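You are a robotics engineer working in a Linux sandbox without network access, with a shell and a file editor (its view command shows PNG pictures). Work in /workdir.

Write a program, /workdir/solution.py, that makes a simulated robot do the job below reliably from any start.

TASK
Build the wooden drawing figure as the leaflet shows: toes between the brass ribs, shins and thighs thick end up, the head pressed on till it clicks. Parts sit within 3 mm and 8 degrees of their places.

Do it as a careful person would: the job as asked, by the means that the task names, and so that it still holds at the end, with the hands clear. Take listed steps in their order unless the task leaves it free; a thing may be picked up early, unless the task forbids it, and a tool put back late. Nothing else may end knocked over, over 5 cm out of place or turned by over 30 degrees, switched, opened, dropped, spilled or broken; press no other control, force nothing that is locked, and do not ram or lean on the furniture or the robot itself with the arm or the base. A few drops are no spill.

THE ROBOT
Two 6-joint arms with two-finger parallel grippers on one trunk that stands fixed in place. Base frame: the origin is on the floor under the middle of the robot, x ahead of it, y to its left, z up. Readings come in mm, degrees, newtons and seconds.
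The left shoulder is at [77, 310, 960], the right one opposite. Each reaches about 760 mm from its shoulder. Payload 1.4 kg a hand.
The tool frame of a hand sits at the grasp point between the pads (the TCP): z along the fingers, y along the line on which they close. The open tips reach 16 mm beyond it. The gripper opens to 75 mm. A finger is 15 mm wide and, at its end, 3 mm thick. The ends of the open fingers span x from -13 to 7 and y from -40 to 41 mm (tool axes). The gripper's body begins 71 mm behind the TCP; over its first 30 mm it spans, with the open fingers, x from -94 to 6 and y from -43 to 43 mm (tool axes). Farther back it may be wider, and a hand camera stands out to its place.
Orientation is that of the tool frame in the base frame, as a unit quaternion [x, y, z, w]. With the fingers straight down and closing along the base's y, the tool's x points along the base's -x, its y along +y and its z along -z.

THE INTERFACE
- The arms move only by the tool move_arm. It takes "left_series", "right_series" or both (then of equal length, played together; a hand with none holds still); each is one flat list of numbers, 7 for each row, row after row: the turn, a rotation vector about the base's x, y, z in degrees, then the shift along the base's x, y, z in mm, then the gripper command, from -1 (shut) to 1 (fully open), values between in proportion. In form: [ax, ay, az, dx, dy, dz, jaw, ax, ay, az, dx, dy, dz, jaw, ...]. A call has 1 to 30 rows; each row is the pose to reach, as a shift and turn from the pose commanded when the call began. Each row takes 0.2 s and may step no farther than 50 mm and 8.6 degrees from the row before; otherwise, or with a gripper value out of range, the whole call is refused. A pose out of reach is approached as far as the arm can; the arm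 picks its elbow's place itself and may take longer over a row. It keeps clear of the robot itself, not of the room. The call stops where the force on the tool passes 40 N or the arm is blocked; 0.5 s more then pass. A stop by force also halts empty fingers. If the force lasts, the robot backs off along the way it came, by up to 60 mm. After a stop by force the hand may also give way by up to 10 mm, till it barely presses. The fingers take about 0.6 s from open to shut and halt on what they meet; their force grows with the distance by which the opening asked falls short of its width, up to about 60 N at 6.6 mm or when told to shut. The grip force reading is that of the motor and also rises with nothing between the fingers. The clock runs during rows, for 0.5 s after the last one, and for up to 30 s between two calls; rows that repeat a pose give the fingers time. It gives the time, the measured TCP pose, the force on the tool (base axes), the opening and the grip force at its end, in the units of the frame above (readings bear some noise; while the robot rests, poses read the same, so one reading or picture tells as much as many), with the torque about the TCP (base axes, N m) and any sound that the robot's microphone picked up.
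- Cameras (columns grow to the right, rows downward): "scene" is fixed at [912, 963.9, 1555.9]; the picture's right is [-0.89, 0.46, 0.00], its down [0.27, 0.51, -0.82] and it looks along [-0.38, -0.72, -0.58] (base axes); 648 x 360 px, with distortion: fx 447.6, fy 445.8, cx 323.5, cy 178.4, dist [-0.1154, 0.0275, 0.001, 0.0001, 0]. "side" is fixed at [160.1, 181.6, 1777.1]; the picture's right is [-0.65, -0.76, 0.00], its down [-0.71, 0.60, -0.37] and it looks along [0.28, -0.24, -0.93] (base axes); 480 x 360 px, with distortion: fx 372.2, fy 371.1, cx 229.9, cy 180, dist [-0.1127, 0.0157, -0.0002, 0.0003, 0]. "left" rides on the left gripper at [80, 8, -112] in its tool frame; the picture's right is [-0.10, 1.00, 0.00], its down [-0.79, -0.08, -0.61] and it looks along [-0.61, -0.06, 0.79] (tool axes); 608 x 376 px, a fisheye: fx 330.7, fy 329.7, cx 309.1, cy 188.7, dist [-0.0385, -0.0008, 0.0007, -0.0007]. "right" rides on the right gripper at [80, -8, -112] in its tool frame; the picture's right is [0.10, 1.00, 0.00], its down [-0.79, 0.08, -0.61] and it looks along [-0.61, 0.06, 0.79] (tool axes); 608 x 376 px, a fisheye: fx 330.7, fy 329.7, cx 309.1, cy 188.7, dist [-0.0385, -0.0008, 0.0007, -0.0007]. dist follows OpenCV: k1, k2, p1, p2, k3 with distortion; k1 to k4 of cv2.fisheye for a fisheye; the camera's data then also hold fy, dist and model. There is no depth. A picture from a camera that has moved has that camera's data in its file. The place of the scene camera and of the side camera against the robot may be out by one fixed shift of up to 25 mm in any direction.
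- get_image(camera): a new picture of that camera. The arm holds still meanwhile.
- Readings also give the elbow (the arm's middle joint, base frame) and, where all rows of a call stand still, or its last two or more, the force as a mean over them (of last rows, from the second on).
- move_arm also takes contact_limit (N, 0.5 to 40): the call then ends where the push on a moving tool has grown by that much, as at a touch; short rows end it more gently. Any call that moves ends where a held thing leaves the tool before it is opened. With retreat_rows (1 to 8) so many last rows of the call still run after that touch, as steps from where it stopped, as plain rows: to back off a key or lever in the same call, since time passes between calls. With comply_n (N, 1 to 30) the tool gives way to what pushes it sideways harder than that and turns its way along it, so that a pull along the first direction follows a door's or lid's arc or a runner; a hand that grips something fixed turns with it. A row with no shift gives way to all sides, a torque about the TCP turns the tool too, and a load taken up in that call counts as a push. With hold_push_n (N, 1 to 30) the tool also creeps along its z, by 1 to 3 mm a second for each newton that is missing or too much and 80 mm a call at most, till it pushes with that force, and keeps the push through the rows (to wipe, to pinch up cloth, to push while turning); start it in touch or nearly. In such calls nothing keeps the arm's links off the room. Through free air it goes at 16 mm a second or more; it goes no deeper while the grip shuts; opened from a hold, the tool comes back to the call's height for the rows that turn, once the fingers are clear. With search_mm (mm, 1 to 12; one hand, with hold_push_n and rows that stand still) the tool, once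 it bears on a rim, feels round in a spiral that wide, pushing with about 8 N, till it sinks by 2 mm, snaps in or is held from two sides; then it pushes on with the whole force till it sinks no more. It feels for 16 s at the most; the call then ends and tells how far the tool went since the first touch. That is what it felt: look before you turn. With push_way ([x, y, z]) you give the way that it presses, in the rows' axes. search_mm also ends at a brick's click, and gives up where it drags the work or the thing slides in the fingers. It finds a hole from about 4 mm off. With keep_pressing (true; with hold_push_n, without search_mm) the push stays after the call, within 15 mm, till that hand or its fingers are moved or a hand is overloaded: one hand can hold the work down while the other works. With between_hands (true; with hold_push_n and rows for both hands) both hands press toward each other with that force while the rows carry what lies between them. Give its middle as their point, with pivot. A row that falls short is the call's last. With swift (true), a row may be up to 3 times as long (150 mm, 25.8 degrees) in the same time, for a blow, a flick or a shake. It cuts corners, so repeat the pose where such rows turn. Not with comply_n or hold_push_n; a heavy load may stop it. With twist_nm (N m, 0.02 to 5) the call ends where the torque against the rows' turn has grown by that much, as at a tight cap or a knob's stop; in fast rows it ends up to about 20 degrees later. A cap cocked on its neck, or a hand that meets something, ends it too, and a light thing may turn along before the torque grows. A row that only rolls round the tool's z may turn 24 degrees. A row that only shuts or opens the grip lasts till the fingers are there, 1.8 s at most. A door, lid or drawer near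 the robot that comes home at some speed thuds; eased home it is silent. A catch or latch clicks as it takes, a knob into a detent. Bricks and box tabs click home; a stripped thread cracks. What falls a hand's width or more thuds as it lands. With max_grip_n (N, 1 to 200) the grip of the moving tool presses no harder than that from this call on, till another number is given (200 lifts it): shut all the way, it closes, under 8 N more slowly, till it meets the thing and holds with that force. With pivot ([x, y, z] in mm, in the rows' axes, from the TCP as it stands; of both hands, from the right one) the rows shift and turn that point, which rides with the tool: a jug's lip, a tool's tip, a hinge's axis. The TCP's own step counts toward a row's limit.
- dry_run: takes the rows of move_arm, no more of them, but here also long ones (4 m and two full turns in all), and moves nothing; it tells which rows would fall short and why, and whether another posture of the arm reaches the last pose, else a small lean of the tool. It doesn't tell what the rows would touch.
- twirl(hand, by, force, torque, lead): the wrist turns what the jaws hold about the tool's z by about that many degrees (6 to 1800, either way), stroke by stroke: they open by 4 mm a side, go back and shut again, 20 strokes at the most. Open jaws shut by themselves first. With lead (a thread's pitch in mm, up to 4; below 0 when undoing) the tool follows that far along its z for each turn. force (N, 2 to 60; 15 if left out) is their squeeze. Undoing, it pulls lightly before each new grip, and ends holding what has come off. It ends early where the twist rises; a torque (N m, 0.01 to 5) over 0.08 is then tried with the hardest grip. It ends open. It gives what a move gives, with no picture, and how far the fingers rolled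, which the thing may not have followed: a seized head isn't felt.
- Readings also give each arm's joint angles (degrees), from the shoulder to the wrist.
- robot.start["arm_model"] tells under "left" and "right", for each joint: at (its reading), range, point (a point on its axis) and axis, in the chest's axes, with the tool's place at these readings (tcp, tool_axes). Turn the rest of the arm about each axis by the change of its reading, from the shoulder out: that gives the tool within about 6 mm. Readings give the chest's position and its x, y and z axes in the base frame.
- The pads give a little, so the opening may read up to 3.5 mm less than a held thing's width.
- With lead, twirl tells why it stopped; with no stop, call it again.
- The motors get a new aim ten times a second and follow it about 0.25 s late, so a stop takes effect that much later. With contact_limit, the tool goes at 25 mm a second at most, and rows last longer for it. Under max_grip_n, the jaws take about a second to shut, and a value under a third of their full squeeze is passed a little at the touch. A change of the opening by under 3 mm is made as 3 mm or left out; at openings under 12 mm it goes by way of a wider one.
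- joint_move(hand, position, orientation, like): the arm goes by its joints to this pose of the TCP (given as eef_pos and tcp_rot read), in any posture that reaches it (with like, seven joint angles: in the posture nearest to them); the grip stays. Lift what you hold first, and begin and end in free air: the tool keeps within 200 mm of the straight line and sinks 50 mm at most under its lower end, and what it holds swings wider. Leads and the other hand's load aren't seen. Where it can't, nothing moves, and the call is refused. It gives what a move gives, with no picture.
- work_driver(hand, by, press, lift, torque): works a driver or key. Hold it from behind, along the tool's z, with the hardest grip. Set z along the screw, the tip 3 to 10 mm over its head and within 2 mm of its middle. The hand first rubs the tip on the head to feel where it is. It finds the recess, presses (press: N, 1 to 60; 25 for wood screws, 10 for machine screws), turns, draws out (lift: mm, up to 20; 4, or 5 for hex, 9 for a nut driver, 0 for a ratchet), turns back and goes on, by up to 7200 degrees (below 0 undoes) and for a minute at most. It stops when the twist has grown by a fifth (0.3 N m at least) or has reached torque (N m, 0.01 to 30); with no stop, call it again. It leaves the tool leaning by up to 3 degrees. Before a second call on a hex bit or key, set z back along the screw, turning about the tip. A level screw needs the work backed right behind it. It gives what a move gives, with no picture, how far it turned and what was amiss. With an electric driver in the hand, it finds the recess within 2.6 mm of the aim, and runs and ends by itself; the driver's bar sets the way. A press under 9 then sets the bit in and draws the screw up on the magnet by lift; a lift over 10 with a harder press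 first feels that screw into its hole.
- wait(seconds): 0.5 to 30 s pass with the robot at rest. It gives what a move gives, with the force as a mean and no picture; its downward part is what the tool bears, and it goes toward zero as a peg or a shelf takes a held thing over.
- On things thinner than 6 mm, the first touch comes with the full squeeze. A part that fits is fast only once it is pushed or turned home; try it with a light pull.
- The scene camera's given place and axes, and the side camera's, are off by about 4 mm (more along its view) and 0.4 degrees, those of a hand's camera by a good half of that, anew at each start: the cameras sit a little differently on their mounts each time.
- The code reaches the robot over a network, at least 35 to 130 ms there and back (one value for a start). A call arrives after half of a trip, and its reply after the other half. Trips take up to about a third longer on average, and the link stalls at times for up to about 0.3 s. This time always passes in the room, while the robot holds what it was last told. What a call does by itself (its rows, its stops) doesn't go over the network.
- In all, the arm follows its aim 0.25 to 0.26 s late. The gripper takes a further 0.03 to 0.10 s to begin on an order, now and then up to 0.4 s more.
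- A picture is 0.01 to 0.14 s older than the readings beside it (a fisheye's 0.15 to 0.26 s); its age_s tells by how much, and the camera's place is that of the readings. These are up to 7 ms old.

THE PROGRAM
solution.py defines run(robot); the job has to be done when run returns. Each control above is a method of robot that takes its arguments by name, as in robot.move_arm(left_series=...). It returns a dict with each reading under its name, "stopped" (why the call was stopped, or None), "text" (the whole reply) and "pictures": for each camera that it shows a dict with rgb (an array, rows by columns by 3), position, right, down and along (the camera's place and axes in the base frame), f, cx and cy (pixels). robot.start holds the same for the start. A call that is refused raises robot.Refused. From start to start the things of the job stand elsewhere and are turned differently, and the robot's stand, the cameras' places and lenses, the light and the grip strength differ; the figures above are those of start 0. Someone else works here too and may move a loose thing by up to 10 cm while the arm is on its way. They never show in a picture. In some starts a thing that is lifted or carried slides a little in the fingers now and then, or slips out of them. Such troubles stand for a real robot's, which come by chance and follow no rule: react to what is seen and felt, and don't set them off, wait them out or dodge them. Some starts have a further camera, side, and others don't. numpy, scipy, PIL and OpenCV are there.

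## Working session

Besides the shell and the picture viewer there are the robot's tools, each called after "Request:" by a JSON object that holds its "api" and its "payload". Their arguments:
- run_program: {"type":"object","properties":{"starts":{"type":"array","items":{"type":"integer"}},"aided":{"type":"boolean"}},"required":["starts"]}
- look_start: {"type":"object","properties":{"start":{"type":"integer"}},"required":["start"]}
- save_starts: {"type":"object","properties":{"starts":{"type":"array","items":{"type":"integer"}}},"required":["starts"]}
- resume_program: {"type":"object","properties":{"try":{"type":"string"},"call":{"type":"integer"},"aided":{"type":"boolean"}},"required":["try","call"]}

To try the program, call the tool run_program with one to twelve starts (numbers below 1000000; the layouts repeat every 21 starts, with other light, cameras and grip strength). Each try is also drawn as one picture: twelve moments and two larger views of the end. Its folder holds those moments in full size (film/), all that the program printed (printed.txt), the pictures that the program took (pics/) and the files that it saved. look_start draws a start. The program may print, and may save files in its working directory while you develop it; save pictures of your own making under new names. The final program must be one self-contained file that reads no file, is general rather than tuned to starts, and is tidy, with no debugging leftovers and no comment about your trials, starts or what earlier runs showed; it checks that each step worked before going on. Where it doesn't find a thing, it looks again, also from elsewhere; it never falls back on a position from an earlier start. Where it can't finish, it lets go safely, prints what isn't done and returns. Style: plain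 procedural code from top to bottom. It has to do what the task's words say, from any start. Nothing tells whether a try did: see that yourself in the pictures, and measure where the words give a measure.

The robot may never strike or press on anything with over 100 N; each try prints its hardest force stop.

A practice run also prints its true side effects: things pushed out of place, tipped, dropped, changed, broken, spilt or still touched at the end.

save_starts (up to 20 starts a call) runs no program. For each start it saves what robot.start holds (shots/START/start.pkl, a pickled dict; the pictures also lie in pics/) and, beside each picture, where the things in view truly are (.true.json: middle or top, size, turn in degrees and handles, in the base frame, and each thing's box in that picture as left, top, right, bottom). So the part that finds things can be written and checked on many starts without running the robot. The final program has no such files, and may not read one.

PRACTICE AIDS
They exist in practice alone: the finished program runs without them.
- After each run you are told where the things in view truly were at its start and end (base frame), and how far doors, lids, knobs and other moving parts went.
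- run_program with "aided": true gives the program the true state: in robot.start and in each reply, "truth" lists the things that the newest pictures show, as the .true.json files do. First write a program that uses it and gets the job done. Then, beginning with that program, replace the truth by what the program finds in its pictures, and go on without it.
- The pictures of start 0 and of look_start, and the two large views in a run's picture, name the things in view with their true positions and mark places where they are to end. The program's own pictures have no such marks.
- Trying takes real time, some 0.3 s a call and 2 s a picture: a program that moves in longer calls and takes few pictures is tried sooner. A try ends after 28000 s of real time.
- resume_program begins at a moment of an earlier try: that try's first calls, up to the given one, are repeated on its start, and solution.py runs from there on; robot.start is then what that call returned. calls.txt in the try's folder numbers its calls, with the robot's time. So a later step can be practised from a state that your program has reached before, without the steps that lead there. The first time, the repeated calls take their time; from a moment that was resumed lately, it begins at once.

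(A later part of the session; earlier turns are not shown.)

```bash
cd /workdir; ls; wc -l src/*.py; cat src/h_look.py
```

```text
__pycache__
cases
dev
pics
runs
shots
solution.py
src
start0
tab.py
tab2.py
trace.txt
   253 src/a_geom.py
   167 src/b_arm.py
   175 src/c_survey.py
   129 src/d_parts.py
   162 src/e_fit.py
   209 src/f_find.py
   345 src/g_plan.py
   192 src/h_look.py
   428 src/i_work.py
  2060 total


# ---------------------------------------------------------------- moving and looking closely

class Mishap(Exception):
    """A step has failed."""


class Lost(Mishap):
    """Something isn't where it was thought to be."""


def require(condition, trouble, kind=Mishap):
    if not condition:
        raise kind(trouble)


def glide(arm, *poses, pace=5, free=True):
    """Moves the hand in straight lines, as far as the arm reaches. Gives the way from the last pose to where the hand has got."""
    path = [hand_pose(arm)]
    for T in poses:
        start, shares = path[-1], np.linspace(0, 1, int(1.1 * norm(T[:3, 3] - path[-1][:3, 3]) / pace) + 2)[1:, None]
        path += list(turned_about(start[:3, 3], shares * turn_of(T @ inv(start)), shares * (T - start)[:3, 3]) @ start)
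    q = joints_for(arm, np.array(path[1:]))
    if len(q := q[np.minimum.accumulate(freedom(arm, q)) > -10]):
        follow(arm, q, pace, free)
    return (hand_pose(arm) - poses[-1])[:3, 3]


def close_in(arm, T, within, way=UP):
    """Brings the hand to a pose from above, or from another way, and again from a little way off till it ends that near, sideways."""
    for _ in range(5):
        glide(arm, pose(14 * way) @ T, pose(8 * way) @ T)
        glide(arm, pose(4 * way) @ T, pace=3)
        if norm(np.cross(glide(arm, T, pace=3), way)) < within:
            break


def note_way_out(arm, hand, distance, way=UP):
    arm.way_out = way, hand[:3, 3] + distance * way


def withdraw(arm):
    """Takes the hand straight out of the tight place that it may be in, after opening it if a grip has failed."""
    if not arm.held and not arm.opening:
        set_jaws(arm, max(arm.width, arm.gripped) + SLACK)
    if arm.way_out:
        (way, clear), hand, arm.way_out = arm.way_out, hand_pose(arm), None
        if (distance := (clear - hand[:3, 3]) @ way) > 3:
            glide(arm, pose(distance * way) @ hand, pace=8)


def go(world, arm, *goals):
    """Takes the arm to the first of these postures that it finds a free way to."""
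    withdraw(arm)
    if arm.astray and travel_room(world, arm, joints_now(arm)[None])[0] > 10:
        regain_aim(arm)
    way = next((way for goal in 2 * goals if (way := route(world, arm, goal)) is not None), None)
    require(way is not None, f"the {arm.name} arm finds no free way")
    arm.came_by = [*way[-2::-1], joints_now(arm), *arm.came_by][:10]
    require(follow(arm, way), f"the {arm.name} arm was stopped")


def park(world, arm):
    if np.abs(joints_now(arm) - for_side(arm, HOME)).max() > 5:
        go(world, arm, for_side(arm, HOME))


def set_jaws(arm, opening, **options):
    arm.opening = min(opening, 75.0)
    send(arm, np.tile(arm.aim, (7, 1)), **options)


def ready_jaws(world, arm, opening):
    """Sets the empty jaws; where they might touch something in that, the arm is parked first."""
    withdraw(arm)
    if room(world, arm, np.tile(joints_now(arm), (16, 1)), np.linspace(arm.width, opening, 16), standing(world)).min() < 8:
        park(world, arm)
    set_jaws(arm, opening)


def stances():
    """Hand poses whose camera has the origin in view, beyond the fingertips."""
    heading, pitch, roll, far = lattice(np.arange(0, 360, 15), np.arange(-15, 75, 12), (-25, 0, 25), (175, 215, 270, 350, 450)).T
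    return spin("z", heading) @ spin("y", 180 - pitch) @ spin("z", roll) @ pose((-80, 0, 112) - np.outer(far, (-0.375, 0, 0.927)))


STANCES = stances()


def insight(world, arm, eyes, item, spots):
    """For each eye: how much it would tell of the place of some spots on an item, as a 3 x 3 matrix."""
    blockers = [(other.form, other.T, other.margin) for other in standing(world, item) + holding_hand(other_arm(world, arm))]
    share = in_sight(np.tile(spots, (len(eyes), 1)), np.repeat(eyes, len(spots), 0), blockers).reshape(len(eyes), -1).mean(1)
    way = eyes - spots.mean(0)
    return (np.eye(3) - unit(way)[:, :, None] * unit(way)[:, None]) * (share ** 2 * (200 / norm(way)) ** 2)[:, None, None]


def holding_hand(arm):
    return as_things(hand_solids(hand_pose(arm), arm.width) + [(CAMERA, hand_pose(arm) @ arm.mount)], 1) if arm.held else []


def look(world, arm, item, views, also=np.zeros((0, 3))):
    """Takes the picture that adds most to what the views show of an item, and of some further spots."""
    spots = np.vstack([carry(item.T, item.form.cloud[::len(item.form.cloud) // 30 + 1]), also])
    q = joints_for(arm, pose(spots.mean(0)) @ STANCES)
    untried, q = world.dice.permutation(q[freedom(arm, q) > 5]), q[:0]
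    while len(q) < 30 and len(untried):
        q, untried = np.vstack([q, untried[:300][travel_room(world, arm, untried[:300]) > 12]]), untried[300:]
    require(len(q), f"the {arm.name} camera can't get a view of the {item.kind}")
    eyes = np.vstack([(tool(arm, q) @ arm.mount)[:, :3, 3], *[view.T[:3, 3] for view in views]])
    matrices, ways = insight(world, arm, eyes, item, spots), eyes - spots.mean(0)
    gains = np.log(np.linalg.det(matrices[:len(q)] + matrices[len(q):].sum(0) + 0.03 * np.eye(3))) - 0.001 * norm(q - joints_now(arm))
    gains -= 2 * (angle(ways[:len(q), None], ways[len(q):]) < 25).any(1)
    go(world, arm, *q[np.argsort(-gains)[:6]])
    view = photograph(arm)
    view.other_hand = holding_hand(other_arm(world, arm))
    return view


def nearest_arm(world, item):
    return min(world.arms, key=lambda arm: norm(middle(item) - arm.base[:3, 3]))


def look_twice(world, arm, item, views=(), also=np.zeros((0, 3))):
    first = look(world, arm, item, list(views), also)
    return [*views, first, look(world, arm, item, [*views, first], also)]


def examine(world, item):
    """Settles a loose part's pose from two close views."""
    arm = nearest_arm(world, item)
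    park(world, other_arm(world, arm))
    views = look_twice(world, arm, item)
    poses = item.T[None] if on_pin(item) else np.insert(resting(world, item.kind, middle(item), np.arange(-3, 4, 3)), 0, item.T, 0)
    item.T = search(item.kind, poses, without(views, world.mats + standing(world, item)), 1.5, 6, keep=8)
    item.views = fit([[item]], views, standing(world), doubt=(3, 3, 3, 10, 10, 10), drift=0.7)
    if agreement([item], item.views, standing(world)) < 0.35:
        world.loose, world.refuted, item.views = without_item(world.loose, item), world.refuted + [item], None
        raise Lost(f"the {item.kind} isn't where it was")
    if item.kind in ("ball", "waist") and item.T[2, 2] < 0:
        item.T = item.T @ turned_about(item.form.middle, OVER)
    if angle(item.T[:3, 2], UP) < (15 if item.kind in ROUND else 2.5):
        item.T = levelled(item.T, middle(item))
    if -4 < (gap := lowest(item) - surface(world, middle(item))) < 3:
        item.T = raised(item.T, -gap)


def fit_figure(world, seat, views, drift):
    """Finds the figure in the views, without the part of this seat. Gives what the seat is on, and the views as corrected."""
    base, others = base_of(world, seat), standing(world) + in_hands(world)
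    figure = [base] + [item for item in [world.stand] + world.built if item is not base and item.seat is not seat]
    top = [item for item in figure if base.kind == "chest" and (item is base or item.seat and item.seat.base == "chest")]
    world.stand.T = levelled(world.stand.T, carry(world.stand.T, 170 * UP))
    for item in world.built:
        item.T = item.T if item.kind in BASES else settled(world, item.seat)
    move_to_fit(figure, views, others, lattice(*[np.linspace(-10, 10, 15)] * 3), 18)
    views = fit([figure], views, others, doubt=(2, 2, 2, 0.5, 0.5, 3 if base is world.stand else 0.05), drift=drift)
    if top:
        move_to_fit(top, views, others, lattice([-1, 0, 1], [-1, 0, 1], [0], np.arange(-12, 13)), 36)
        views = fit([top], views, others, doubt=(0.5, 0.5, 0.5, 0.5, 0.5, 2), drift=np.minimum(drift, 0.3), spreads=(1.5, 1, 0.8))
    require(agreement(figure, views, others) > 0.3, "the stand isn't where it was", Lost)
    world.stand_seen += [world.stand.T] * (base is world.stand)
    return base, views


def slid_poses(item, hand):
    """Poses into which a part may have sunk and swung in the fingers since it was taken."""
    x, z, swing = lattice(np.arange(-26, 27, 2), np.arange(-26, 27, 2), np.arange(-48, 49, 8)).T
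    shifts = np.c_[x, 0 * x, z]
    way = shifts @ hand[:3, :3].T
    likely = (norm(way[:, :2]) < 3) & (way[:, 2] < 2) & (way[:, 2] > -0.7 * item.form.radius)
    return hand @ turned_about(item.grip.at, np.outer(swing, (0, 1, 0)), shifts)[likely] @ item.as_taken


def fit_hold(world, item, seat, views):
    """Finds the held part and what it goes on in the holder's view and the other hand's.
    The part counts as slid only where that fits clearly better."""
    own, fingers, others = views[0], views[1].other_hand[:2], standing(world) + [item]
    item.T, fixed, drift = own.hand @ item.in_hand, np.full(6, 0.01), np.r_[0.01, np.full(len(views) - 1, 0.7)]
    views = [own] + fit([fingers], [aligned(view, fingers + [item], others, 8) for view in views[1:]], others, doubt=fixed, drift=1)
    base, views = fit_figure(world, seat, views, drift)
    masked, base_pose, trials = without(views, standing(world)), base.T, []
    poses = np.array([search(item.kind, poses, masked, 0.8, 2.5) for poses in (item.T[None], slid_poses(item, own.hand))])
    doubt = [(1.5, 0.7, 1.5, 3, 5, 3), (1, 1, 1, 0.3, 0.3, 1) if base is world.stand else (1, 1, 1, 2, 2, 2)]
    for T in poses[:1 + evidence(item.kind, poses, masked, 0.8).argmax()]:
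        item.T, base.T = T, base_pose
        fitted = fit([[item], [base]], views, others, doubt, 2 * drift, (1.5, 1.2, 1, 0.8, 0.8), own.hand[:3, :3])
        trials.append((agreement([item], fitted, others) - 0.03 * len(trials), item.T, base.T))
    seen, item.T, base.T = max(trials, key=lambda trial: trial[0])
    require(seen > 0.3, f"the {item.kind} isn't seen in the hand")
    item.in_hand = inv(own.hand) @ item.T
```

```bash
cd /workdir; cat src/g_plan.py
```

```text
# ---------------------------------------------------------------- keeping clear of things

FOREARM = shape([box((-95, -25), (-38, 38), (-35, 275)), box((-40, 38), (-42, 42), (-40, 40))], step=10)
WRIST = shape([box((-75, 35), (-38, 38), (-32, 106))], step=10)
TRUNK = SimpleNamespace(form=shape([box((-60, 170), (-418, 418), (600, 933)), box((-60, 5), (-50, 50), (933, 1500))], step=25), T=np.eye(4))
MAT_EDGE = shape([box((-127, 127), (-112, 112), (-20, 9))], step=6)


def body(arm, q, opening):
    """The arm's solids at these joint angles, the fingers first."""
    frames = links(arm, q)
    return hand_solids(frames[6], opening) + [(CAMERA, frames[6] @ arm.mount), (WRIST, frames[3]), (FOREARM, frames[2])]


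def other_arm(world, arm):
    return world.arms[arm is world.arms[0]]


def arm_things(arm):
    return as_things(body(arm, joints_now(arm), arm.width) + ([(arm.held.form, hand_pose(arm) @ arm.held.in_hand)] if arm.held else []))


def standing(world, but=None):
    return without_item(world.leaflets + world.fixed + [world.stand] + world.built + world.loose, but)


def gaps(solids, obstacles, far=20.0):
    """For each posture in a stack: the least distance between the solids and the obstacles, up to far."""
    least = np.full(len(solids[0][1]), far)
    middles, radii = np.array([middle(other) for other in obstacles]), np.array([other.form.radius for other in obstacles])
    for form, T in solids:
        near = distance_to(form, carry(inv(T), middles)) - radii < least[:, None]
        for k in np.flatnonzero(near.any(0)):
            rows = np.flatnonzero(near[:, k])
            relative = inv(obstacles[k].T) @ T[rows]
            for a, b, M in ((form, obstacles[k].form, relative), (obstacles[k].form, form, inv(relative))):
                points = carry(M, a.cloud)
                close = np.nonzero(np.maximum(b.bounds[0] - points, points - b.bounds[1]).max(-1) < least[rows, None])
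                np.minimum.at(least, rows[close[0]], distance_to(b, points[close]))
    return least


def bottoms(solids):
    return np.min([(T[..., 2, :3] @ form.corners.T).min(-1) + T[..., 2, 3] for form, T in solids], 0)


def ground_gaps(world, solids):
    return np.minimum(bottoms(solids) - world.table, gaps(solids, as_things([(MAT_EDGE, mat.T) for mat in world.mats])))


def room(world, arm, q, opening, obstacles):
    """The arm's clearance in each posture. Its fingertips may go nearer to the table than the rest."""
    solids = body(arm, q, opening)
    return np.min([gaps(solids, obstacles + [TRUNK]), ground_gaps(world, solids[:2]) + 2.5, ground_gaps(world, solids[2:]) - 1.5], 0)


def travel_room(world, arm, q):
    other = arm_things(other_arm(world, arm))
    least = np.minimum(room(world, arm, q, arm.width, standing(world)), gaps(body(arm, q, arm.width), other, 45.0) - 25)
    if arm.held:
        load = [(arm.held.form, tool(arm, q) @ arm.held.in_hand)]
        least = np.min([least, gaps(load, standing(world) + other + [TRUNK]), ground_gaps(world, load)], 0)
    return least


def route(world, arm, goal):
    """The shortest way through a few joint postures that keeps clear of everything, or None. The way that the arm came by is favoured."""
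    ends = np.array([joints_now(arm), goal])
    hands, end_room = tool(arm, ends), travel_room(world, arm, ends)
    backed = [raised(hands, up) @ pose((0, 0, -back)) for up, back in ((30, 0), (70, 0), (130, 0), (0, 40), (30, 70), (80, 60), (0, 110))]
    spread = np.vstack([joints_for(arm, np.vstack(backed)), for_side(arm, SURVEY), [for_side(arm, HOME)],
                        np.linspace(*ends, 50) + world.dice.normal((0, -15, 0, 0, 0, 0), (15, 12, 15, 20, 15, 25), (50, 6))])
    nodes, back = np.vstack([ends, *arm.came_by, spread[freedom(arm, spread) > 2]]), np.r_[0, 2:len(arm.came_by) + 2]
    costs, checked = norm((nodes[:, None] - nodes) * (8, 7, 6, 4, 3, 2)) + 30, set()
    costs[back[1:], back[:-1]] *= 0.7
    for attempt in range(150):
        lengths, before = sparse.csgraph.dijkstra(costs, indices=1, return_predecessors=True)
        if not np.isfinite(lengths[0]):
            break
        way = [0]
        while way[-1] != 1:
            way.append(before[way[-1]])
        leg = next((leg for leg in zip(way, way[1:]) if leg not in checked), None)
        if leg is None:
            return nodes[way[1:]]
        steps = in_steps(arm, nodes[list(leg)], 10)
        from_ends = norm(tool(arm, steps)[:, None, :3, 3] - hands[:, :3, 3])
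        checked.add(leg)
        if (travel_room(world, arm, steps) < np.minimum((end_room - 2 + 0.1 * np.maximum(from_ends - 15, 0)).min(1), 15)).any():
            costs[leg], costs[leg[::-1]] = np.inf, np.inf
            costs[list(leg)] += 60
            if attempt == 0:
                costs[2 + np.flatnonzero(travel_room(world, arm, nodes[2:]) < 8)] = np.inf
    return None


# ---------------------------------------------------------------- choosing grips

def grips_at(place, headings, width, cost=0.0, lean=(0, 0, 0)):
    """Hand poses in a part's frame that close on a place: from all round the line of closing, deep in the jaws or at their tips."""
    depths = ((-1.5, 0, 5), 0), ((0, 0, 10), 0.3), ((1.2, 0, 12.5), 1)
    return [SimpleNamespace(T=pose(place, lean) @ spin("z", heading) @ spin("y", 180 - pitch) @ pose(np.negative(at)),
                            at=at, width=width, cost=cost + shallow)
            for heading in headings for pitch in np.arange(-180, 180, 6) for at, shallow in depths]


def end_to_end(length):
    return grips_at((0, 0, length / 2), [0], length, 4, (90, 0, 0))


GRIPS = {"foot": grips_at((0, -4, 7.5), (90, 270), 18) + grips_at((0, -18, 6), (90, 270), 17, 5) + grips_at((0, -13.6, 5), (0, 180), 45, 8),
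         "shin": grips_at((0, 0, 30.6), [0], 17.4) + end_to_end(41),
         "ball": grips_at((0, 0, 6.4), [0], 18) + grips_at((0, 0, 6.4), [0], 18, 3, (25, 0, 0)) + end_to_end(12.8),
         "thigh": grips_at((0, 0, 39), [0], 26.4) + end_to_end(54),
         "pelvis": grips_at((0, 0, 12), [0], 29.4) + grips_at((0, 0, 55), (0, 90), 4.8, 0.5),
         "waist": grips_at((0, 0, 8), [0], 26) + grips_at((0, 0, 8), [0], 26, 3, (25, 0, 0)) + end_to_end(16),
         "chest": grips_at((0, 0, 31), [0], 32.4) + grips_at((0, 0, 56.5), (30, 60, 90, 120, 150), 12.2, 3) + end_to_end(58),
         "arm": grips_at((0, 0, 7.3), (0, 180), 21.6) + grips_at((0, 0, 7.3), (-25, 25, 155, 205), 21.6, 5)
         + grips_at((15.5, 0, 0), (0, 180), 16.8, 1.5) + grips_at((23.1, 0, -35), np.arange(0, 360, 15), 12.9, 2, (0, -11.8, 0)),
         "head": grips_at((0, 0, 20), [0], 26.8) + end_to_end(36)}
ALL_ROUND = spin("z", np.arange(0, 360, 15))
SAME = {"foot": spin("z", [0]), "arm": spin("z", [0]), "pelvis": spin("z", [0, 180]), "chest": spin("z", [0, 180]),
        "shin": ALL_ROUND, "thigh": ALL_ROUND, "head": ALL_ROUND,
        **{kind: np.vstack([ALL_ROUND, turned_about(FORMS[kind].middle, OVER) @ ALL_ROUND]) for kind in ("ball", "waist")}}


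def nearest_fit(item, T):
    """Of the poses that are as good as T for a part, the one that it has to turn least for."""
    turns = turn_of(T @ SAME[item.kind] @ inv(item.T))
    k = norm(turns).argmin()
    return turned_about(T[:3, 3], -turns[k] * UP * (item.kind in ROUND)) @ T @ SAME[item.kind][k]


@cache
def usable_grips(kind):
    """The grips in which the hand doesn't hit the part, even if it is a little off.
    passes is how far up the bore's line a rod gets before it meets the hand."""
    usable, rods, errors = [], np.arange(-20, 161, 4), pose([(0, 0, 0), (0, 0, 0), (2.5, 0, 0), (-2.5, 0, 0), (0, 0, 2.5)])
    for grip in GRIPS[kind]:
        solids = hand_solids(grip.T @ errors, grip.width + np.array([SLACK, 0, 0, 0, 0]))
        if (gaps(solids, [thing(kind, np.eye(4))], 3.0) > (2.5, -0.8, -0.8, -0.8, -0.8)).all():
            met = np.min([distance_to(form, carry(inv(T[1]), rods[:-1, None] * UP)) for form, T in solids], 0) < 4
            usable.append(changed(grip, passes=rods[np.r_[met, True].argmax()]))
    return usable


def way_off(kind, grip, hand):
    """The direction in which the open hand gets clear of a part: upward if it can, else backward."""
    solids = hand_solids(raised(hand, np.arange(0, RISE + 1, 4)), grip.width + SLACK)
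    return UP if gaps(solids, [thing(kind, hand @ inv(grip.T))], 3.0).min() > 2.4 else -hand[:3, 2]


def free_spots(world, item):
    """Roomy, bare places, well inside what is known to be table, where a part could be set down."""
    known = np.vstack([carry(mat.T, mat.form.corners)[:, :2] for mat in world.mats] + [place[None, :2] for place in world.vacated])
    bare = cv2.dilate(world.marks, disc(17))[::6, ::6] < 0.25 + 0.2 * world.setbacks
    fence, grid = ConvexHull(known).equations, table_grid(2)[::6, ::6][bare]
    grid = grid[(grid @ fence[:, :2].T + fence[:, 2]).max(1) < -5]
    levels = surface(world, grid[:, None] + lattice((-1, 0, 1), (-1, 0, 1)) * (12 + min(item.form.radius, 35)))
    grid = np.c_[grid, levels[:, 4]][np.ptp(levels, axis=1) == 0]
    space = np.min([distance_to(other.form, carry(inv(other.T), grid + 8 * UP)) for other in standing(world, item)], 0)
    grid, scores, spots = grid[space > 40], (np.minimum(space, 110) - 0.1 * np.abs(grid[:, 1]) - 0.1 * grid[:, 0])[space > 40], []
    while len(spots) < 8 and len(grid):
        spots.append(grid[scores.argmax()])
        grid, scores = grid[norm(grid - spots[-1]) > 80], scores[norm(grid - spots[-1]) > 80]
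    return spots


def rest_poses(world, item, on_its_side):
    """Poses in which a part could be set down: upright, as it lay before, and on its side if that is asked for; an arm flat or on edge."""
    spots, turns = pose(np.reshape(free_spots(world, item), (-1, 1, 3))), lying(item.kind)
    upright, others = turns[turns[:, 2, 2] > 0.99][:20 // min(len(SAME[item.kind]), 2)], turns[np.abs(turns[:, 2, 2]) < 0.2]
    if item.kind == "arm":
        others = np.vstack([others[::4] @ spin("z", roll) for roll in (0, -50, 50)])
    else:
        others = others[::2] if on_its_side else others[:0]
    lay = thing(item.kind, item.T if item.lay is None else item.lay)
    if lay.T[2, 2] < 0.99 and lowest(lay) < world.table + 14:
        others = np.vstack([others, spin("z", np.arange(0, 360, 36)) @ lay.T])
    return [*(spots @ upright).reshape(-1, 4, 4), *(spots[:3] @ on_floor(item.form, others)).reshape(-1, 4, 4)]


def end_places(item, places):
    """For each place, the one that a part ends in once it is let go there: an arm on edge falls flat."""
    steady = (np.abs(places[:, 2, 1]) > 0.95) | (item.kind != "arm")
    apart = norm(norm((places[:, None] - places) * (100, 100, 100, 1)))
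    return np.where(steady, apart, np.inf).argmin(1)


def least_room(world):
    return 2.4 - 0.5 * min(world.setbacks, 3)


def may_hold(world, arm, item, hands, openings):
    """The arm's clearance with the hand in each of these poses; none out of reach."""
    q, space = joints_for(arm, hands), np.zeros(len(hands))
    usable = freedom(arm, q) > 2
    space[usable] = room(world, arm, q[usable], np.broadcast_to(openings, len(q))[usable], standing(world, item))
    return space * (space > least_room(world))


def try_hold(world, arm, item, grip, hand, top, place):
    """Checks the hand's ways to and from a hold at the part's own place (0), its seat (1) or another.
    Gives its cost and how far above it the hand has to stop."""
    heights, way = np.linspace(top, 0, int(top / 4) + 2), way_off(item.kind, grip, hand)
    space = np.minimum.accumulate(may_hold(world, arm, item, raised(hand, heights), grip.width + SLACK * (way is UP)))
    if way is not UP:
        backing = pose(np.linspace(0, RISE, 11)[:, None] * way) @ hand
        space = np.minimum(space, may_hold(world, arm, item, backing, grip.width + SLACK).min())
    if place == 0 and on_pin(item):
        space = np.minimum(space, may_hold(world, arm, item, raised(straightened(item, hand), heights), grip.width).min())
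    may_stop = (space > 0) & ((heights == 0) | (place == 1 and way is UP) & (heights <= top - HOVER - 30))
    costs = np.where(may_stop, 6 / np.clip(space, 0.5, 6) - 1 + 0.03 * heights + (way is not UP), np.inf)
    return costs.min(), heights[costs.argmin()]


def first_guess(world, arm, item, place, in_part, top, most_askew):
    """For each of these hand poses on a part at a place: the cost of the arm's posture;
    infinite out of reach or where the table is in the way."""
    upward, costs = place[2] @ in_part, np.full(in_part.shape[:2], np.inf)
    sane = (upward[..., 2] < 0.3) & (np.abs(upward[..., 1]) < most_askew)
    hands, floor = place @ in_part[sane], min(surface(world, place[:3, 3]), lowest(thing(item.kind, place))) + least_room(world)
    solids = hand_solids(hands, 30) + [(CAMERA, hands @ arm.mount)]
    clear = (bottoms(solids[:2]) + 2.5 > floor) & (bottoms(solids[2:]) - 1.5 > world.table + least_room(world))
    sane[sane], hands = clear, hands[clear]
    free = np.min([freedom(arm, joints_for(arm, raised(hands, height))) for height in (top, max(top - RISE, 0))], 0)
    costs[sane] = np.where(free > 2, 8 / np.maximum(free, 2) + 2 * np.abs(hands[:, 2, 1]), np.inf)
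    return costs


def cheapest_chain(costs, grip_cost, detours, goals, ends):
    """The holds (arm, place, grip, turn) of the cheapest carries from place 0 to one of the goals, and their cost."""
    holds = costs.min(-1) + grip_cost / 2
    onward, legs = np.where(goals, 0, np.inf), []
    for _ in range(detours + 1):
        ahead = holds + onward[:, None]
        total = (holds + ahead.min(1)[:, None]).transpose(1, 0, 2).reshape(len(onward), -1)
        legs.insert(0, (total.argmin(1), ahead.argmin(1)))
        onward = np.r_[np.inf, np.inf, total.min(1)[ends[2:]]]
    here, chain = 0, []
    for choice, target in legs:
        a, g = divmod(choice[here], len(grip_cost))
        chain += [(a, place, g, costs[a, place, g].argmin()) for place in (here, target[a, g])]
        here = ends[target[a, g]]
    return chain, total[0].min()


def plan_move(world, item, seat, detours, later=None):
    """The cheapest way to get a part to a seat, with so many stops on the table; with no seat, to any free spot.
    Gives its first carry, or None. later: the world in which the part is to go on from its first stop."""
    holder, later = next((arm for arm in world.arms if arm.held is item), None), later or world
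    grips = ([changed(item.grip, T=inv(item.in_hand))] if holder else []) + usable_grips(item.kind)
    grip_cost, passes, widths = np.array([(grip.cost + world.setbacks * world.dice.random(), grip.passes, grip.width) for grip in grips]).T
    rests = rest_poses(later, item, detours != 1) if detours or not seat else []
    places = np.array([item.T, seat_pose(later, seat) if seat else item.T] + rests)
    tops, number = np.r_[item.rise, seat.lift + HOVER if seat else RISE, np.full(len(places) - 2, RISE)], np.arange(len(places))
    in_part, ends = SAME[item.kind] @ np.array([grip.T for grip in grips])[:, None], end_places(item, places)
    costs = np.float32([[first_guess(world, arm, item, places[n], in_part, tops[n], 0.7 if n < 2 else 0.5) for n in number]
                        for arm in world.arms])
    early_stop = np.where(passes > 0, 0.02 * np.maximum(tops[1] - HOVER - passes, 0), np.inf)
    costs[:, 1] += early_stop[:, None]
    costs[:, 2:] += (4 * (places[:, 2, 2] < 0.99) + 4 * (ends != number))[2:, None, None]
    stops, screened = np.full_like(costs, np.nan), np.zeros(costs.shape, bool)
    if holder:
        costs[:, 0], hold = np.inf, (int(holder is world.arms[1]), 0, 0, 0)
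        costs[hold], stops[hold] = 0, 0
    for tried in range(600):
        wary_costs = np.where(np.isnan(stops), costs + 0.01 * tried, costs)
        chain, cost = cheapest_chain(wary_costs, grip_cost, detours, number == 1 if seat else number > 1, ends)
        if not np.isfinite(cost):
            break
        hold = next((hold for hold in chain if np.isnan(stops[hold])), None)
        if hold is None:
            start, end = [places[place] @ in_part[g, t] for _, place, g, t in chain[:2]]
            return SimpleNamespace(arm=world.arms[chain[0][0]], item=item, seat=None if detours else seat, grip=grips[chain[0][2]],
                                   cost=cost, start=start, end=end, stop=stops[chain[1]])
        a, place, g, t = hold
        scene, arm = later if place else world, world.arms[a]
        extra, stops[hold] = try_hold(scene, arm, item, grips[g], places[place] @ in_part[g, t], tops[place], place)
        costs[hold] += max(extra - (early_stop[g] if place == 1 else 0), 0)
        if extra == np.inf:
            rivals = np.where(screened[a, place], np.inf, costs[a, place] + grip_cost[:, None])
            g, t = np.nonzero(rivals < np.sort(rivals, None)[100])
            highest_stop = max(tops[1] - HOVER - 30, 0) * (place == 1)
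            blocked = may_hold(scene, arm, item, raised(places[place], highest_stop) @ in_part[g, t], widths[g] + SLACK) == 0
            screened[a, place, g, t], costs[a, place, g[blocked], t[blocked]] = True, np.inf
    return None


# for each kind: the spot to push at, and a second one for small twists; along which of its axes; and how far past the goal
NUDGES = {"foot": ([(0, -26, 5.2), (0, -35, 3.5)], 0, 2.3), "chest": ([(40, 0, 23)], 1, 0.6), "arm": ([(0, 0, 3)], 1, 0.3)}
TIPS = np.array([spin("z", heading) @ spin("y", pitch) @ spin("z", roll) @ pose((0, 0, -13))
                 for heading, pitch, roll in lattice(np.arange(0, 360, 15), np.arange(93, 256, 9), (-20, 0, 20))])
TIPS = raised(TIPS, -bottoms(hand_solids(TIPS, 1)[:2]))


def nudges_at(world, arm, item, same, spot):
    """Ways in which nearly shut fingertips can push at a spot of a seated part till that sits straight, the easiest first."""
    (_, axis, past), goal, shifts = NUDGES[item.kind], thing(item.kind, settled(world, item.seat, True) @ same), np.arange(45, 0, -0.5)
    out = goal.T[:3, axis] * np.sign((carry(item.T @ same, spot) - carry(goal.T, spot)) @ goal.T[:3, axis])
    costs = first_guess(world, arm, item, goal.T, pose(spot) @ TIPS[:, None], RISE, 1)[:, 0]
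    for k in np.argsort(costs)[:np.isfinite(costs).sum()]:
        hands = pose(np.outer(shifts, out)) @ goal.T @ pose(spot) @ TIPS[k]
        touch, start = [(gaps(hand_solids(hands, 1), [part], 5.0) < gap).argmax() for part, gap in ((goal, 0), (item, 3.5))]
        end = pose(-past * (1 + 0.4 * item.nudges) * out) @ hands[touch]
        grip = SimpleNamespace(T=inv(item.T) @ hands[start], width=1 - SLACK)
        at_tips = distance_to(goal.form, carry(inv(goal.T) @ hands[touch], (0, 0, 12))) < 7.5
        if 0 < start < touch and at_tips and may_hold(world, arm, item, end[None], 1)[0]:
            if (cost := costs[k] + try_hold(world, arm, item, grip, hands[start], RISE, 2)[0]) < np.inf:
                yield SimpleNamespace(arm=arm, item=item, grip=grip, start=hands[start], stroke=np.array([end, hands[start]]), cost=cost)


def drags_at(world, arm, item):
    """Ways in which the fingertips can press on a seated foot's toe and drag it straight, for when they don't fit in beside it."""
    spot = np.array([0, -25, 9.2])
    shift = pose((carry(settled(world, item.seat, True), spot) - carry(item.T, spot)) * (1.2, 1.2, 0))
    costs = first_guess(world, arm, item, item.T, pose(spot) @ TIPS[:, None], RISE, 1)[:, 0]
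    for k in np.argsort(costs)[:np.isfinite(costs).sum()]:
        touch = item.T @ pose(spot) @ TIPS[k]
        start, pressed = raised(touch, (4, -12))
        grip = SimpleNamespace(T=inv(item.T) @ start, width=1 - SLACK)
        if distance_to(item.form, carry(inv(item.T) @ touch, (0, 0, 15))) < 4 and gaps(hand_solids(touch[None], 1), [item])[0] > -0.5:
            if (cost := costs[k] + sum(try_hold(world, arm, item, grip, hand, RISE, 2)[0] for hand in (touch, shift @ touch))) < np.inf:
                stroke = np.array([pressed, shift @ pressed, shift @ start])
                yield SimpleNamespace(arm=arm, item=item, grip=grip, start=start, stroke=stroke, cost=cost)


def plan_nudge(world, item):
    spots = NUDGES[item.kind][0][:1 if abs(twist(world, item)) > 25 else 2]
    searches = [[nudges_at(world, arm, item, same, spot) for arm, same in product(world.arms, SAME[item.kind])] for spot in spots]
    for ways in searches + [[drags_at(world, arm, item) for arm in world.arms if item.kind == "foot"]]:
        if plans := [plan for way in ways for plan in islice(way, 15)]:
            return min(plans, key=lambda plan: plan.cost)
    return None


def foreseen(world, step):
    """The world with the figure built up to a step."""
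    later = changed(world, built=list(world.built))
    while (seat := open_seats(later)[0]) is not step[0]:
        later.built.append(thing(seat.kind, seat_pose(later, seat)))
        later.built[-1].seat = seat
    return later
```

```bash
cd /workdir; cat src/i_work.py
```

```text
# ---------------------------------------------------------------- taking, setting down, threading and pressing

SQUEEZE = 45


def draw_off(arm, item):
    """Sets a gripped part straight on its pin or rod and draws it off in short pulls. The soft arm yields aslant,
    so each pull aims that way to give an upright force. Where the part binds, it is let down again."""
    hand, height, binds = hand_pose(arm), 0, 0
    lever = levers(links(arm, joints_now(arm)), item.T[:3, 3])[:, :3]
    slant = lever.T * (GIVE + FLEX) @ lever @ UP
    while height < item.rise - HOVER:
        aim = pose(4 * slant / slant[2]) @ raised(straightened(item, hand), height)
        lag = -glide(arm, aim, raised(aim, 6), pace=3, free=False)[2]
        height, binds = height + 10 - lag, binds + max(lag - 4.5, 0)
        if binds > 7:
            glide(arm, hand, pace=3, free=False)
            raise Mishap(f"the {item.kind} binds in this grip")


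def reach_for(world, plan):
    """Puts the open jaws round a part, aiming by a last picture on the way unless a neighbour hides it there. Gives the hand's pose."""
    arm, item, hand, way = plan.arm, plan.item, plan.start, way_off(plan.item.kind, plan.grip, plan.start)
    distance = item.rise if way is UP else RISE
    park(world, other_arm(world, arm))
    ready_jaws(world, arm, plan.grip.width + SLACK)
    go(world, arm, joints_for(arm, pose(distance * way) @ hand))
    view, before, earlier, item.views = photograph(arm), middle(item), item.views, None
    if outline_of([item], view, others := standing(world))[3].sum() > 40:
        seen = fit([[item]], [aligned(view, [item], others, 6)] + earlier, others, doubt=(1, 1, 1, 0.1, 0.1, 2), drift=1)[0]
        require(agreement([item], [seen], others) > 0.3, f"the {item.kind} has moved")
        item.T = pose(carry(view.hand @ inv(seen.hand), middle(item)) - middle(item)) @ item.T
    hand, arm.gripped = pose(middle(item) - before) @ hand, plan.grip.width
    note_way_out(arm, hand, distance, way)
    for within in (3, 4, 6):
        close_in(arm, pose(5 * way) @ hand, 1.5, way)
        miss = glide(arm, hand, pace=3)
        if norm(miss) < within:
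            return hand
        if miss @ way > 5.5 or norm(miss) > 12:
            break
    raise Mishap(f"the hand met something beside the {item.kind}")


def take(world, plan):
    arm, item, hand = plan.arm, plan.item, reach_for(world, plan)
    set_jaws(arm, 0, max_grip_n=SQUEEZE)
    item.in_hand = item.as_taken = pose((0, -(inv(hand_pose(arm)) @ hand)[1, 3], 0)) @ inv(hand_pose(arm)) @ item.T
    require(max(plan.grip.width - 5, 1.5) < arm.width < plan.grip.width + 2, f"the {item.kind} isn't gripped as planned")
    if on_pin(item):
        draw_off(arm, item)
    note_way_out(arm, hand, item.rise)
    arm.held, arm.gripped, item.grip, item.lay, item.troubles, item.rise, item.seat = item, arm.width, plan.grip, item.T, 0, RISE, None
    world.loose, world.vacated = without_item(world.loose, item), world.vacated + [middle(item)]
    withdraw(arm)


def has_slipped(arm):
    return arm.width < 0.35 * arm.gripped


def let_go(plan, slack=SLACK):
    arm, way = plan.arm, way_off(plan.item.kind, plan.grip, plan.end)
    require(not has_slipped(arm), f"the {plan.item.kind} has slipped out", Lost)
    set_jaws(arm, plan.grip.width + slack)
    arm.held, plan.item.lay = None, None
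    if way is not UP:
        note_way_out(arm, hand_pose(arm), RISE, way)


def set_down(world, plan):
    arm, item, hand = plan.arm, plan.item, plan.end
    go(world, arm, joints_for(arm, raised(hand, RISE)))
    note_way_out(arm, hand, RISE)
    glide(arm, raised(hand, 10))
    glide(arm, raised(hand, -1), pace=3)
    let_go(plan)
    item.T, item.moves = hand @ item.in_hand, item.moves + 1
    world.loose.append(item)
    withdraw(arm)


def sight_in(world, plan):
    """Measures the held part and what it goes on with both cameras. Gives the hand's pose at the seat, and the part's way from there."""
    arm, item, seat, helper, own = plan.arm, plan.item, plan.seat, other_arm(world, plan.arm), photograph(plan.arm)
    require(not has_slipped(arm), f"the {item.kind} has slipped out", Lost)
    item.T = own.hand @ item.in_hand
    tip = carry(seat_pose(world, seat), lattice((-3, 3), (-3, 3), seat.lift - np.array([-1, 5, 10])))
    views = look_twice(world, helper, item, [own], tip)
    park(world, helper)
    fit_hold(world, item, seat, views)
    goal = nearest_fit(item, seat_pose(world, seat))
    return goal @ inv(item.in_hand), (item.T - goal)[:3, 3]


def as_planned(plan, hand):
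    in_reach = freedom(plan.arm, joints_for(plan.arm, raised(hand, (plan.stop, plan.seat.lift + HOVER)))).min() > -2
    return in_reach and norm((hand - plan.end)[:3, 3]) < 10 and norm(turn_of(hand @ inv(plan.end))) < 10


def onto_tip(world, arm, hand):
    """Lowers the held part past the hand's pose at the tip; where it is blocked, tries again a little to the side."""
    for aim in (hand, pose(np.r_[world.dice.normal(0, 0.6, 2), 0]) @ hand):
        close_in(arm, raised(aim, 2.5), 1)
        glide(arm, raised(aim, -4), pace=3)
        if glide(arm, raised(aim, -10), pace=3)[2] < 6.5:
            return
        glide(arm, raised(hand_pose(arm), 8))
    glide(arm, raised(hand, HOVER))


def thread(world, plan):
    """Puts the held part on its rod or pin. Tells whether it did; it doesn't where the part lies in the hand otherwise than planned."""
    arm, item, lift, hand = plan.arm, plan.item, plan.seat.lift, plan.end
    go(world, arm, joints_for(arm, raised(hand, lift + HOVER)))
    note_way_out(arm, hand, lift + HOVER)
    for attempt in range(5):
        hand, off = sight_in(world, plan)
        if off[2] < lift - 4 and norm(off[:2]) < 4:
            break
        require(attempt < 4, f"the {item.kind} doesn't go on")
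        withdraw(arm)
        if not as_planned(plan, hand):
            return False
        note_way_out(arm, hand, lift + HOVER)
        onto_tip(world, arm, raised(hand, lift))
    hand = seat_pose(world, plan.seat, True) @ inv(seat_pose(world, plan.seat)) @ hand
    for height in np.arange(plan.stop + 0.5, off[2], 30)[::-1]:
        if glide(arm, raised(hand, height))[2] > 5:
            glide(arm, raised(hand_pose(arm), 1))
            break
    let_go(plan)
    return True


def press_on(world, plan):
    """Presses the held head onto the neck till it is heard to click. Tells whether it did, as thread does."""
    arm = plan.arm
    for force in (20, 26, 30):
        go(world, arm, joints_for(arm, raised(plan.end, HOVER)))
        note_way_out(arm, plan.end, RISE)
        for attempt in range(4):
            hand, off = sight_in(world, plan)
            if not as_planned(plan, hand):
                return False
            if attempt and norm(off[:2]) < 0.7 + 0.4 * attempt:
                break
            close_in(arm, raised(hand, 4), 0.7)
        glide(arm, raised(hand, -1), pace=3)
        rest, neck = arm.aim, seat_pose(world, plan.seat)[:3, 3]
        pressing = bear_down(arm, rest, neck, np.r_[np.linspace(0, force, 12), force, force])
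        clicked = any(word in arm.reply.get("heard", "") for word in ("snap", "click"))
        if pressing:
            bear_down(arm, rest, neck, np.r_[np.linspace(force, 0, 8), 0, 0])
        if clicked:
            let_go(plan, 30)
            return True
    raise Mishap("the head doesn't click")


def count_as_built(world, item, seat):
    if item.kind == "head":
        doubt_all(world, "arm")
    item.T, item.seat, item.checked, item.nudges, item.rise = settled(world, seat), seat, False, 0, RISE
    world.loose, world.built = without_item(world.loose, item), world.built + [item]


# ---------------------------------------------------------------- checking and straightening

LEEWAY = {"foot": (4.5, 3.2), "pelvis": (7, 4), "chest": (3, 8), "arm": (7, 8)}  # degrees of twist and of tilt


def doubt_all(world, kind):
    for item in world.built:
        item.checked &= item.kind != kind


def crookedness(world, item):
    """How far a seated part is turned from its place, as a share of its leeway."""
    goal = settled(world, item.seat)
    return np.divide((abs(turn_of(item.T @ inv(goal))[2]), angle(item.T[:3, 2], goal[:3, 2])), LEEWAY.get(item.kind, np.inf)).max()


def nudge(world, plan):
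    """Pushes a part straight. Pushed at an arm, it is the chest that turns."""
    arm, item, base = plan.arm, plan.item, base_of(world, plan.item.seat)
    item.nudges += 1
    doubt_all(world, item.kind)
    hand = reach_for(world, plan)
    for T in plan.stroke @ inv(plan.start) @ hand:
        glide(arm, T, pace=1.5, free=False)
    if item.kind == "arm":
        base.T = base.T @ spin("z", -twist(world, base))
    withdraw(arm)


def find_seated(world, item):
    """Finds a part that should be in its seat, with two more views where the first two leave a doubt.
    Gives how high it sits, if it is there."""
    arm, seat, views = nearest_arm(world, item), item.seat, []
    twists = [0] if item.kind in ROUND else np.arange(-180, 180, 10) if item.kind == "foot" else np.arange(-12, 13, 4)
    park(world, other_arm(world, arm))
    ready_jaws(world, arm, 75)
    for heights in ([0], np.arange(0, seat.lift + 1, 3)):
        item.T = settled(world, seat)
        base, views = fit_figure(world, seat, look_twice(world, arm, item, views), 0.7)
        goal = settled(world, seat)
        item.T = search(item.kind, raised(goal, heights)[:, None] @ spin("z", twists), without(views, standing(world, item)), 1, 4)
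        item.views = fit([[item]], views, standing(world), doubt=(2, 2, 2, 5, 5, 8), drift=0.3)[-2:]
        height = (item.T - goal)[2, 3] * (item.kind != "head") if agreement([item], item.views, standing(world)) > 0.3 else np.inf
        if height < 4 and max(crookedness(world, other) for other in [item] + [base] * (item.kind == "arm")) < 1:
            break
    return height


def check_seat(world, item):
    """Makes sure that a part has sunk into its seat and sits straight. One that is askew is nudged;
    if that is no use, it counts as loose again."""
    height = find_seated(world, item)
    crooked = crookedness(world, base_of(world, item.seat) if item.kind == "arm" else item)
    if height < 4 and crooked > 1 and item.kind in NUDGES and item.nudges < 4 and (plan := plan_nudge(world, item)):
        nudge(world, plan)
    elif height < 4 and crookedness(world, item) < 1.3:
        item.T = item.T if item.kind in BASES else settled(world, item.seat)
        item.views, item.checked, item.askew, world.setbacks = None, True, crooked > 1.5, 0
    else:
        world.built = without_item(world.built, item)
        require(height < np.inf, f"the {item.kind} isn't in its seat", Lost)
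        item.rise = max(item.seat.lift + HOVER - height, RISE)
        world.loose.append(item)
        raise Mishap(f"the {item.kind} doesn't sit right")


# ---------------------------------------------------------------- deciding what to do next

def best_plan(world, item, seats, detours):
    """The cheapest plan to one of the seats, counting what the other seat will cost the part's twin."""
    twins, choices = [other for other in without_item(world.loose, item) if other.kind == item.kind not in ROUND], []
    for seat in seats:
        if plan := plan_move(world, item, seat, detours):
            rest = [plan_move(world, twin, other, 0) for twin in twins for other in without_item(seats, seat)]
            choices.append((plan.cost + sum(then.cost if then else 20 for then in rest), plan))
    return min(choices, key=lambda choice: choice[0])[1] if choices else None


def examined(world, item):
    if not item.views:
        examine(world, item)
    return item


def stages(world, kind):
    """The worlds to plan in and the numbers of stops, in the order of trying. An arm is hard to take from the table,
    so it rather passes close by things than makes a stop."""
    return [(world, 0)] + [(changed(world, setbacks=world.setbacks + 2), 0)] * (kind == "arm") + [(world, 1), (world, 2)]


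def plan_for_held(world, item, seats):
    """The held part goes on to its seat if it can and hasn't failed to twice; else it goes back on the table."""
    for scene, detours in stages(world, item.kind)[:-1]:
        if item.kind == seats[0].kind and item.troubles < 2 + 2 * detours and (plan := best_plan(scene, item, seats, detours)):
            return plan
    if not (plan := plan_move(world, item, None, 0)):
        item.in_hand, item.troubles = inv(item.grip.T), -1
    return plan


def may_roll_off(world, item):
    levels = surface(world, middle(item)[:2] + lattice((-8, 0, 8), (-8, 0, 8)))
    return item.kind == "head" and abs(item.T[2, 2]) < 0.5 and lowest(item) > levels.min() + 5


def plan_ahead(world):
    """A move that an upper part needs before the figure grows too tall to reach past, or before it rolls off a mat."""
    for step in STEPS[9:] + STEPS[6:8]:
        later = foreseen(world, step)
        for item in [item for item in world.loose if item.kind == step[0].kind and item.moves < 3]:
            if not plan_move(later, examined(world, item), step[0], 0) or may_roll_off(world, item):
                if plan := plan_move(world, item, step[0], 1, later) or plan_move(world, item, step[0], 2, later):
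                    return plan
    return None


def plan_for_loose(world, seats):
    """The plan for the part that gets to one of these seats with the fewest stops, else for a neighbour that is in its way."""
    items = sorted((item for item in world.loose if item.kind == seats[0].kind), key=lambda item: item.seat is None)
    require(items, f"no {seats[0].kind} is to be seen", Lost)
    items = items[:1] if items[0].seat else items
    for scene, detours in stages(world, seats[0].kind):
        for item in items:
            if plan := best_plan(scene, examined(world, item), seats, detours):
                return plan
    for item in [item for item in items if not plan_move(world, item, None, 0)]:
        for other in sorted(without_item(world.loose, item), key=lambda other: norm(middle(other) - middle(item)))[:4]:
            if plan_move(changed(world, loose=without_item(world.loose, other)), item, None, 0):
                if plan := plan_move(world, examined(world, other), None, 0):
                    return plan
    return None


def advance(world, seats):
    """Brings a part to one of these seats, or at least nearer to that."""
    if in_hands(world):
        plan = plan_for_held(world, in_hands(world)[0], seats)
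    else:
        plan = seats[0].kind == "pelvis" and plan_ahead(world) or plan_for_loose(world, seats)
    for item in [item for item in world.loose if item.seat and not plan]:
        count_as_built(world, item, item.seat)
    require(plan, f"no grip gets a {seats[0].kind} to its place")
    if not plan.arm.held:
        take(world, plan)
    if not plan.seat:
        set_down(world, plan)
    elif (thread if plan.seat.lift else press_on)(world, plan):
        count_as_built(world, plan.item, plan.seat)
        withdraw(plan.arm)


# ---------------------------------------------------------------- the job

def first_look(arms):
    """Surveys the table, learns from the pictures how the arms truly move, and takes stock."""
    views = survey(arms)
    require(calibrate(arms, views) < 2, "the pictures of the table don't agree")
    world = SimpleNamespace(arms=arms, mats=level(arms, views), stand=thing("stand", np.eye(4)), stand_seen=[], fixed=[], built=[],
                            loose=[], vacated=[], refuted=[], setbacks=0, lost=False, dice=np.random.default_rng(0))
    world.table = world.mats[0].T[2, 3]
    world.leaflets = find_leaflets(world, views)
    require(min(agreement([item], views, []) for item in world.mats + world.leaflets) > 0.2, "the mats and the leaflets aren't found")
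    take_stock(world, views)
    return world


def look_again(world):
    """Looks the whole table over from new places, keeping off all places to which the figure may have been moved."""
    top, views = max(carry(item.T, item.form.corners)[:, 2].max() for item in [world.stand] + world.built), []
    column = shape([lathe((world.table, 125), (top, 125))], step=12), pose((*world.stand.T[:2, 3], 0))
    wary = changed(world, fixed=world.fixed + as_things([column]))
    for arm in world.arms:
        if not arm.held:
            set_jaws(arm, 75)
        for q in for_side(arm, SURVEY):
            q = q + world.dice.normal(0, (4, 3, 3, 4, 4, 6), (12, 6))
            q = q[freedom(arm, q) > 1]
            way = next((way for goal in q[travel_room(wary, arm, q) > 12][:2] if (way := route(wary, arm, goal)) is not None), None)
            if way is not None:
                require(follow(arm, way), f"the {arm.name} arm was stopped")
                views.append(photograph(arm))
        park(wary, arm)
    take_stock(world, views)


def recover(world):
    """After a setback: takes the hands clear, and looks for what is lost. A hand that holds a part stays over the table."""
    fallen = []
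    for arm in world.arms:
        take_readings(arm, arm.robot.wait(seconds=0.5))
        if arm.held and has_slipped(arm):
            arm.held.T, arm.held.lay, world.lost = hand_pose(arm) @ arm.held.in_hand, None, True
            fallen, arm.held = [arm.held], None
        if arm.held:
            arm.held.troubles += 1
        withdraw(arm)
    for arm in world.arms:
        if not arm.held:
            park(world, arm)
    for item in fallen:
        for seat in open_seats(world):
            if seat.kind == item.kind != "head" and norm((seat_pose(world, seat) - item.T)[:2, 3]) < 6:
                count_as_built(world, item, seat)
                world.lost = False
    if world.lost:
        look_again(world)
        world.lost = False


def build(world):
    """Works through the leaflet's steps, checking each before the next."""
    for _ in range(80):
        if unchecked := [item for item in world.built if not item.checked]:
            check_seat(world, unchecked[-1])
        elif seats := open_seats(world):
            advance(world, seats)
        else:
            return
    raise Mishap("the work gets no further")


def clear_hands(world):
    for arm in world.arms:
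        if arm.held and not has_slipped(arm) and (plan := plan_move(world, arm.held, None, 0)):
            set_down(world, plan)
    for arm in world.arms:
        park(world, arm)


def run(robot):
    arms, troubles = [new_arm(robot, name) for name in ("left", "right")], (Mishap, robot.Refused, ValueError)
    for _ in range(3):
        try:
            world = first_look(arms)
            break
        except troubles as trouble:
            print("Setback:", trouble)
    else:
        print("Not done: nothing is built, as the things on the table aren't found.")
        return
    for _ in range(25):
        try:
            if world.setbacks:
                recover(world)
            build(world)
            break
        except troubles as trouble:
            print("Setback:", trouble)
            world.setbacks += 1
            world.lost |= isinstance(trouble, Lost) or world.setbacks % 3 == 0 and not in_hands(world)
            if world.setbacks > 8:
                break
    try:
        clear_hands(world)
    except troubles as trouble:
        print("The hands aren't clear:", trouble)
    done = [item.seat for item in world.built if item.checked and not item.askew]
    missing = [seat.kind for step in STEPS for seat in step if all(other is not seat for other in done)]
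    print("Not done: " + ", ".join(missing) + " not in place." if missing else "The figure is built.")
```

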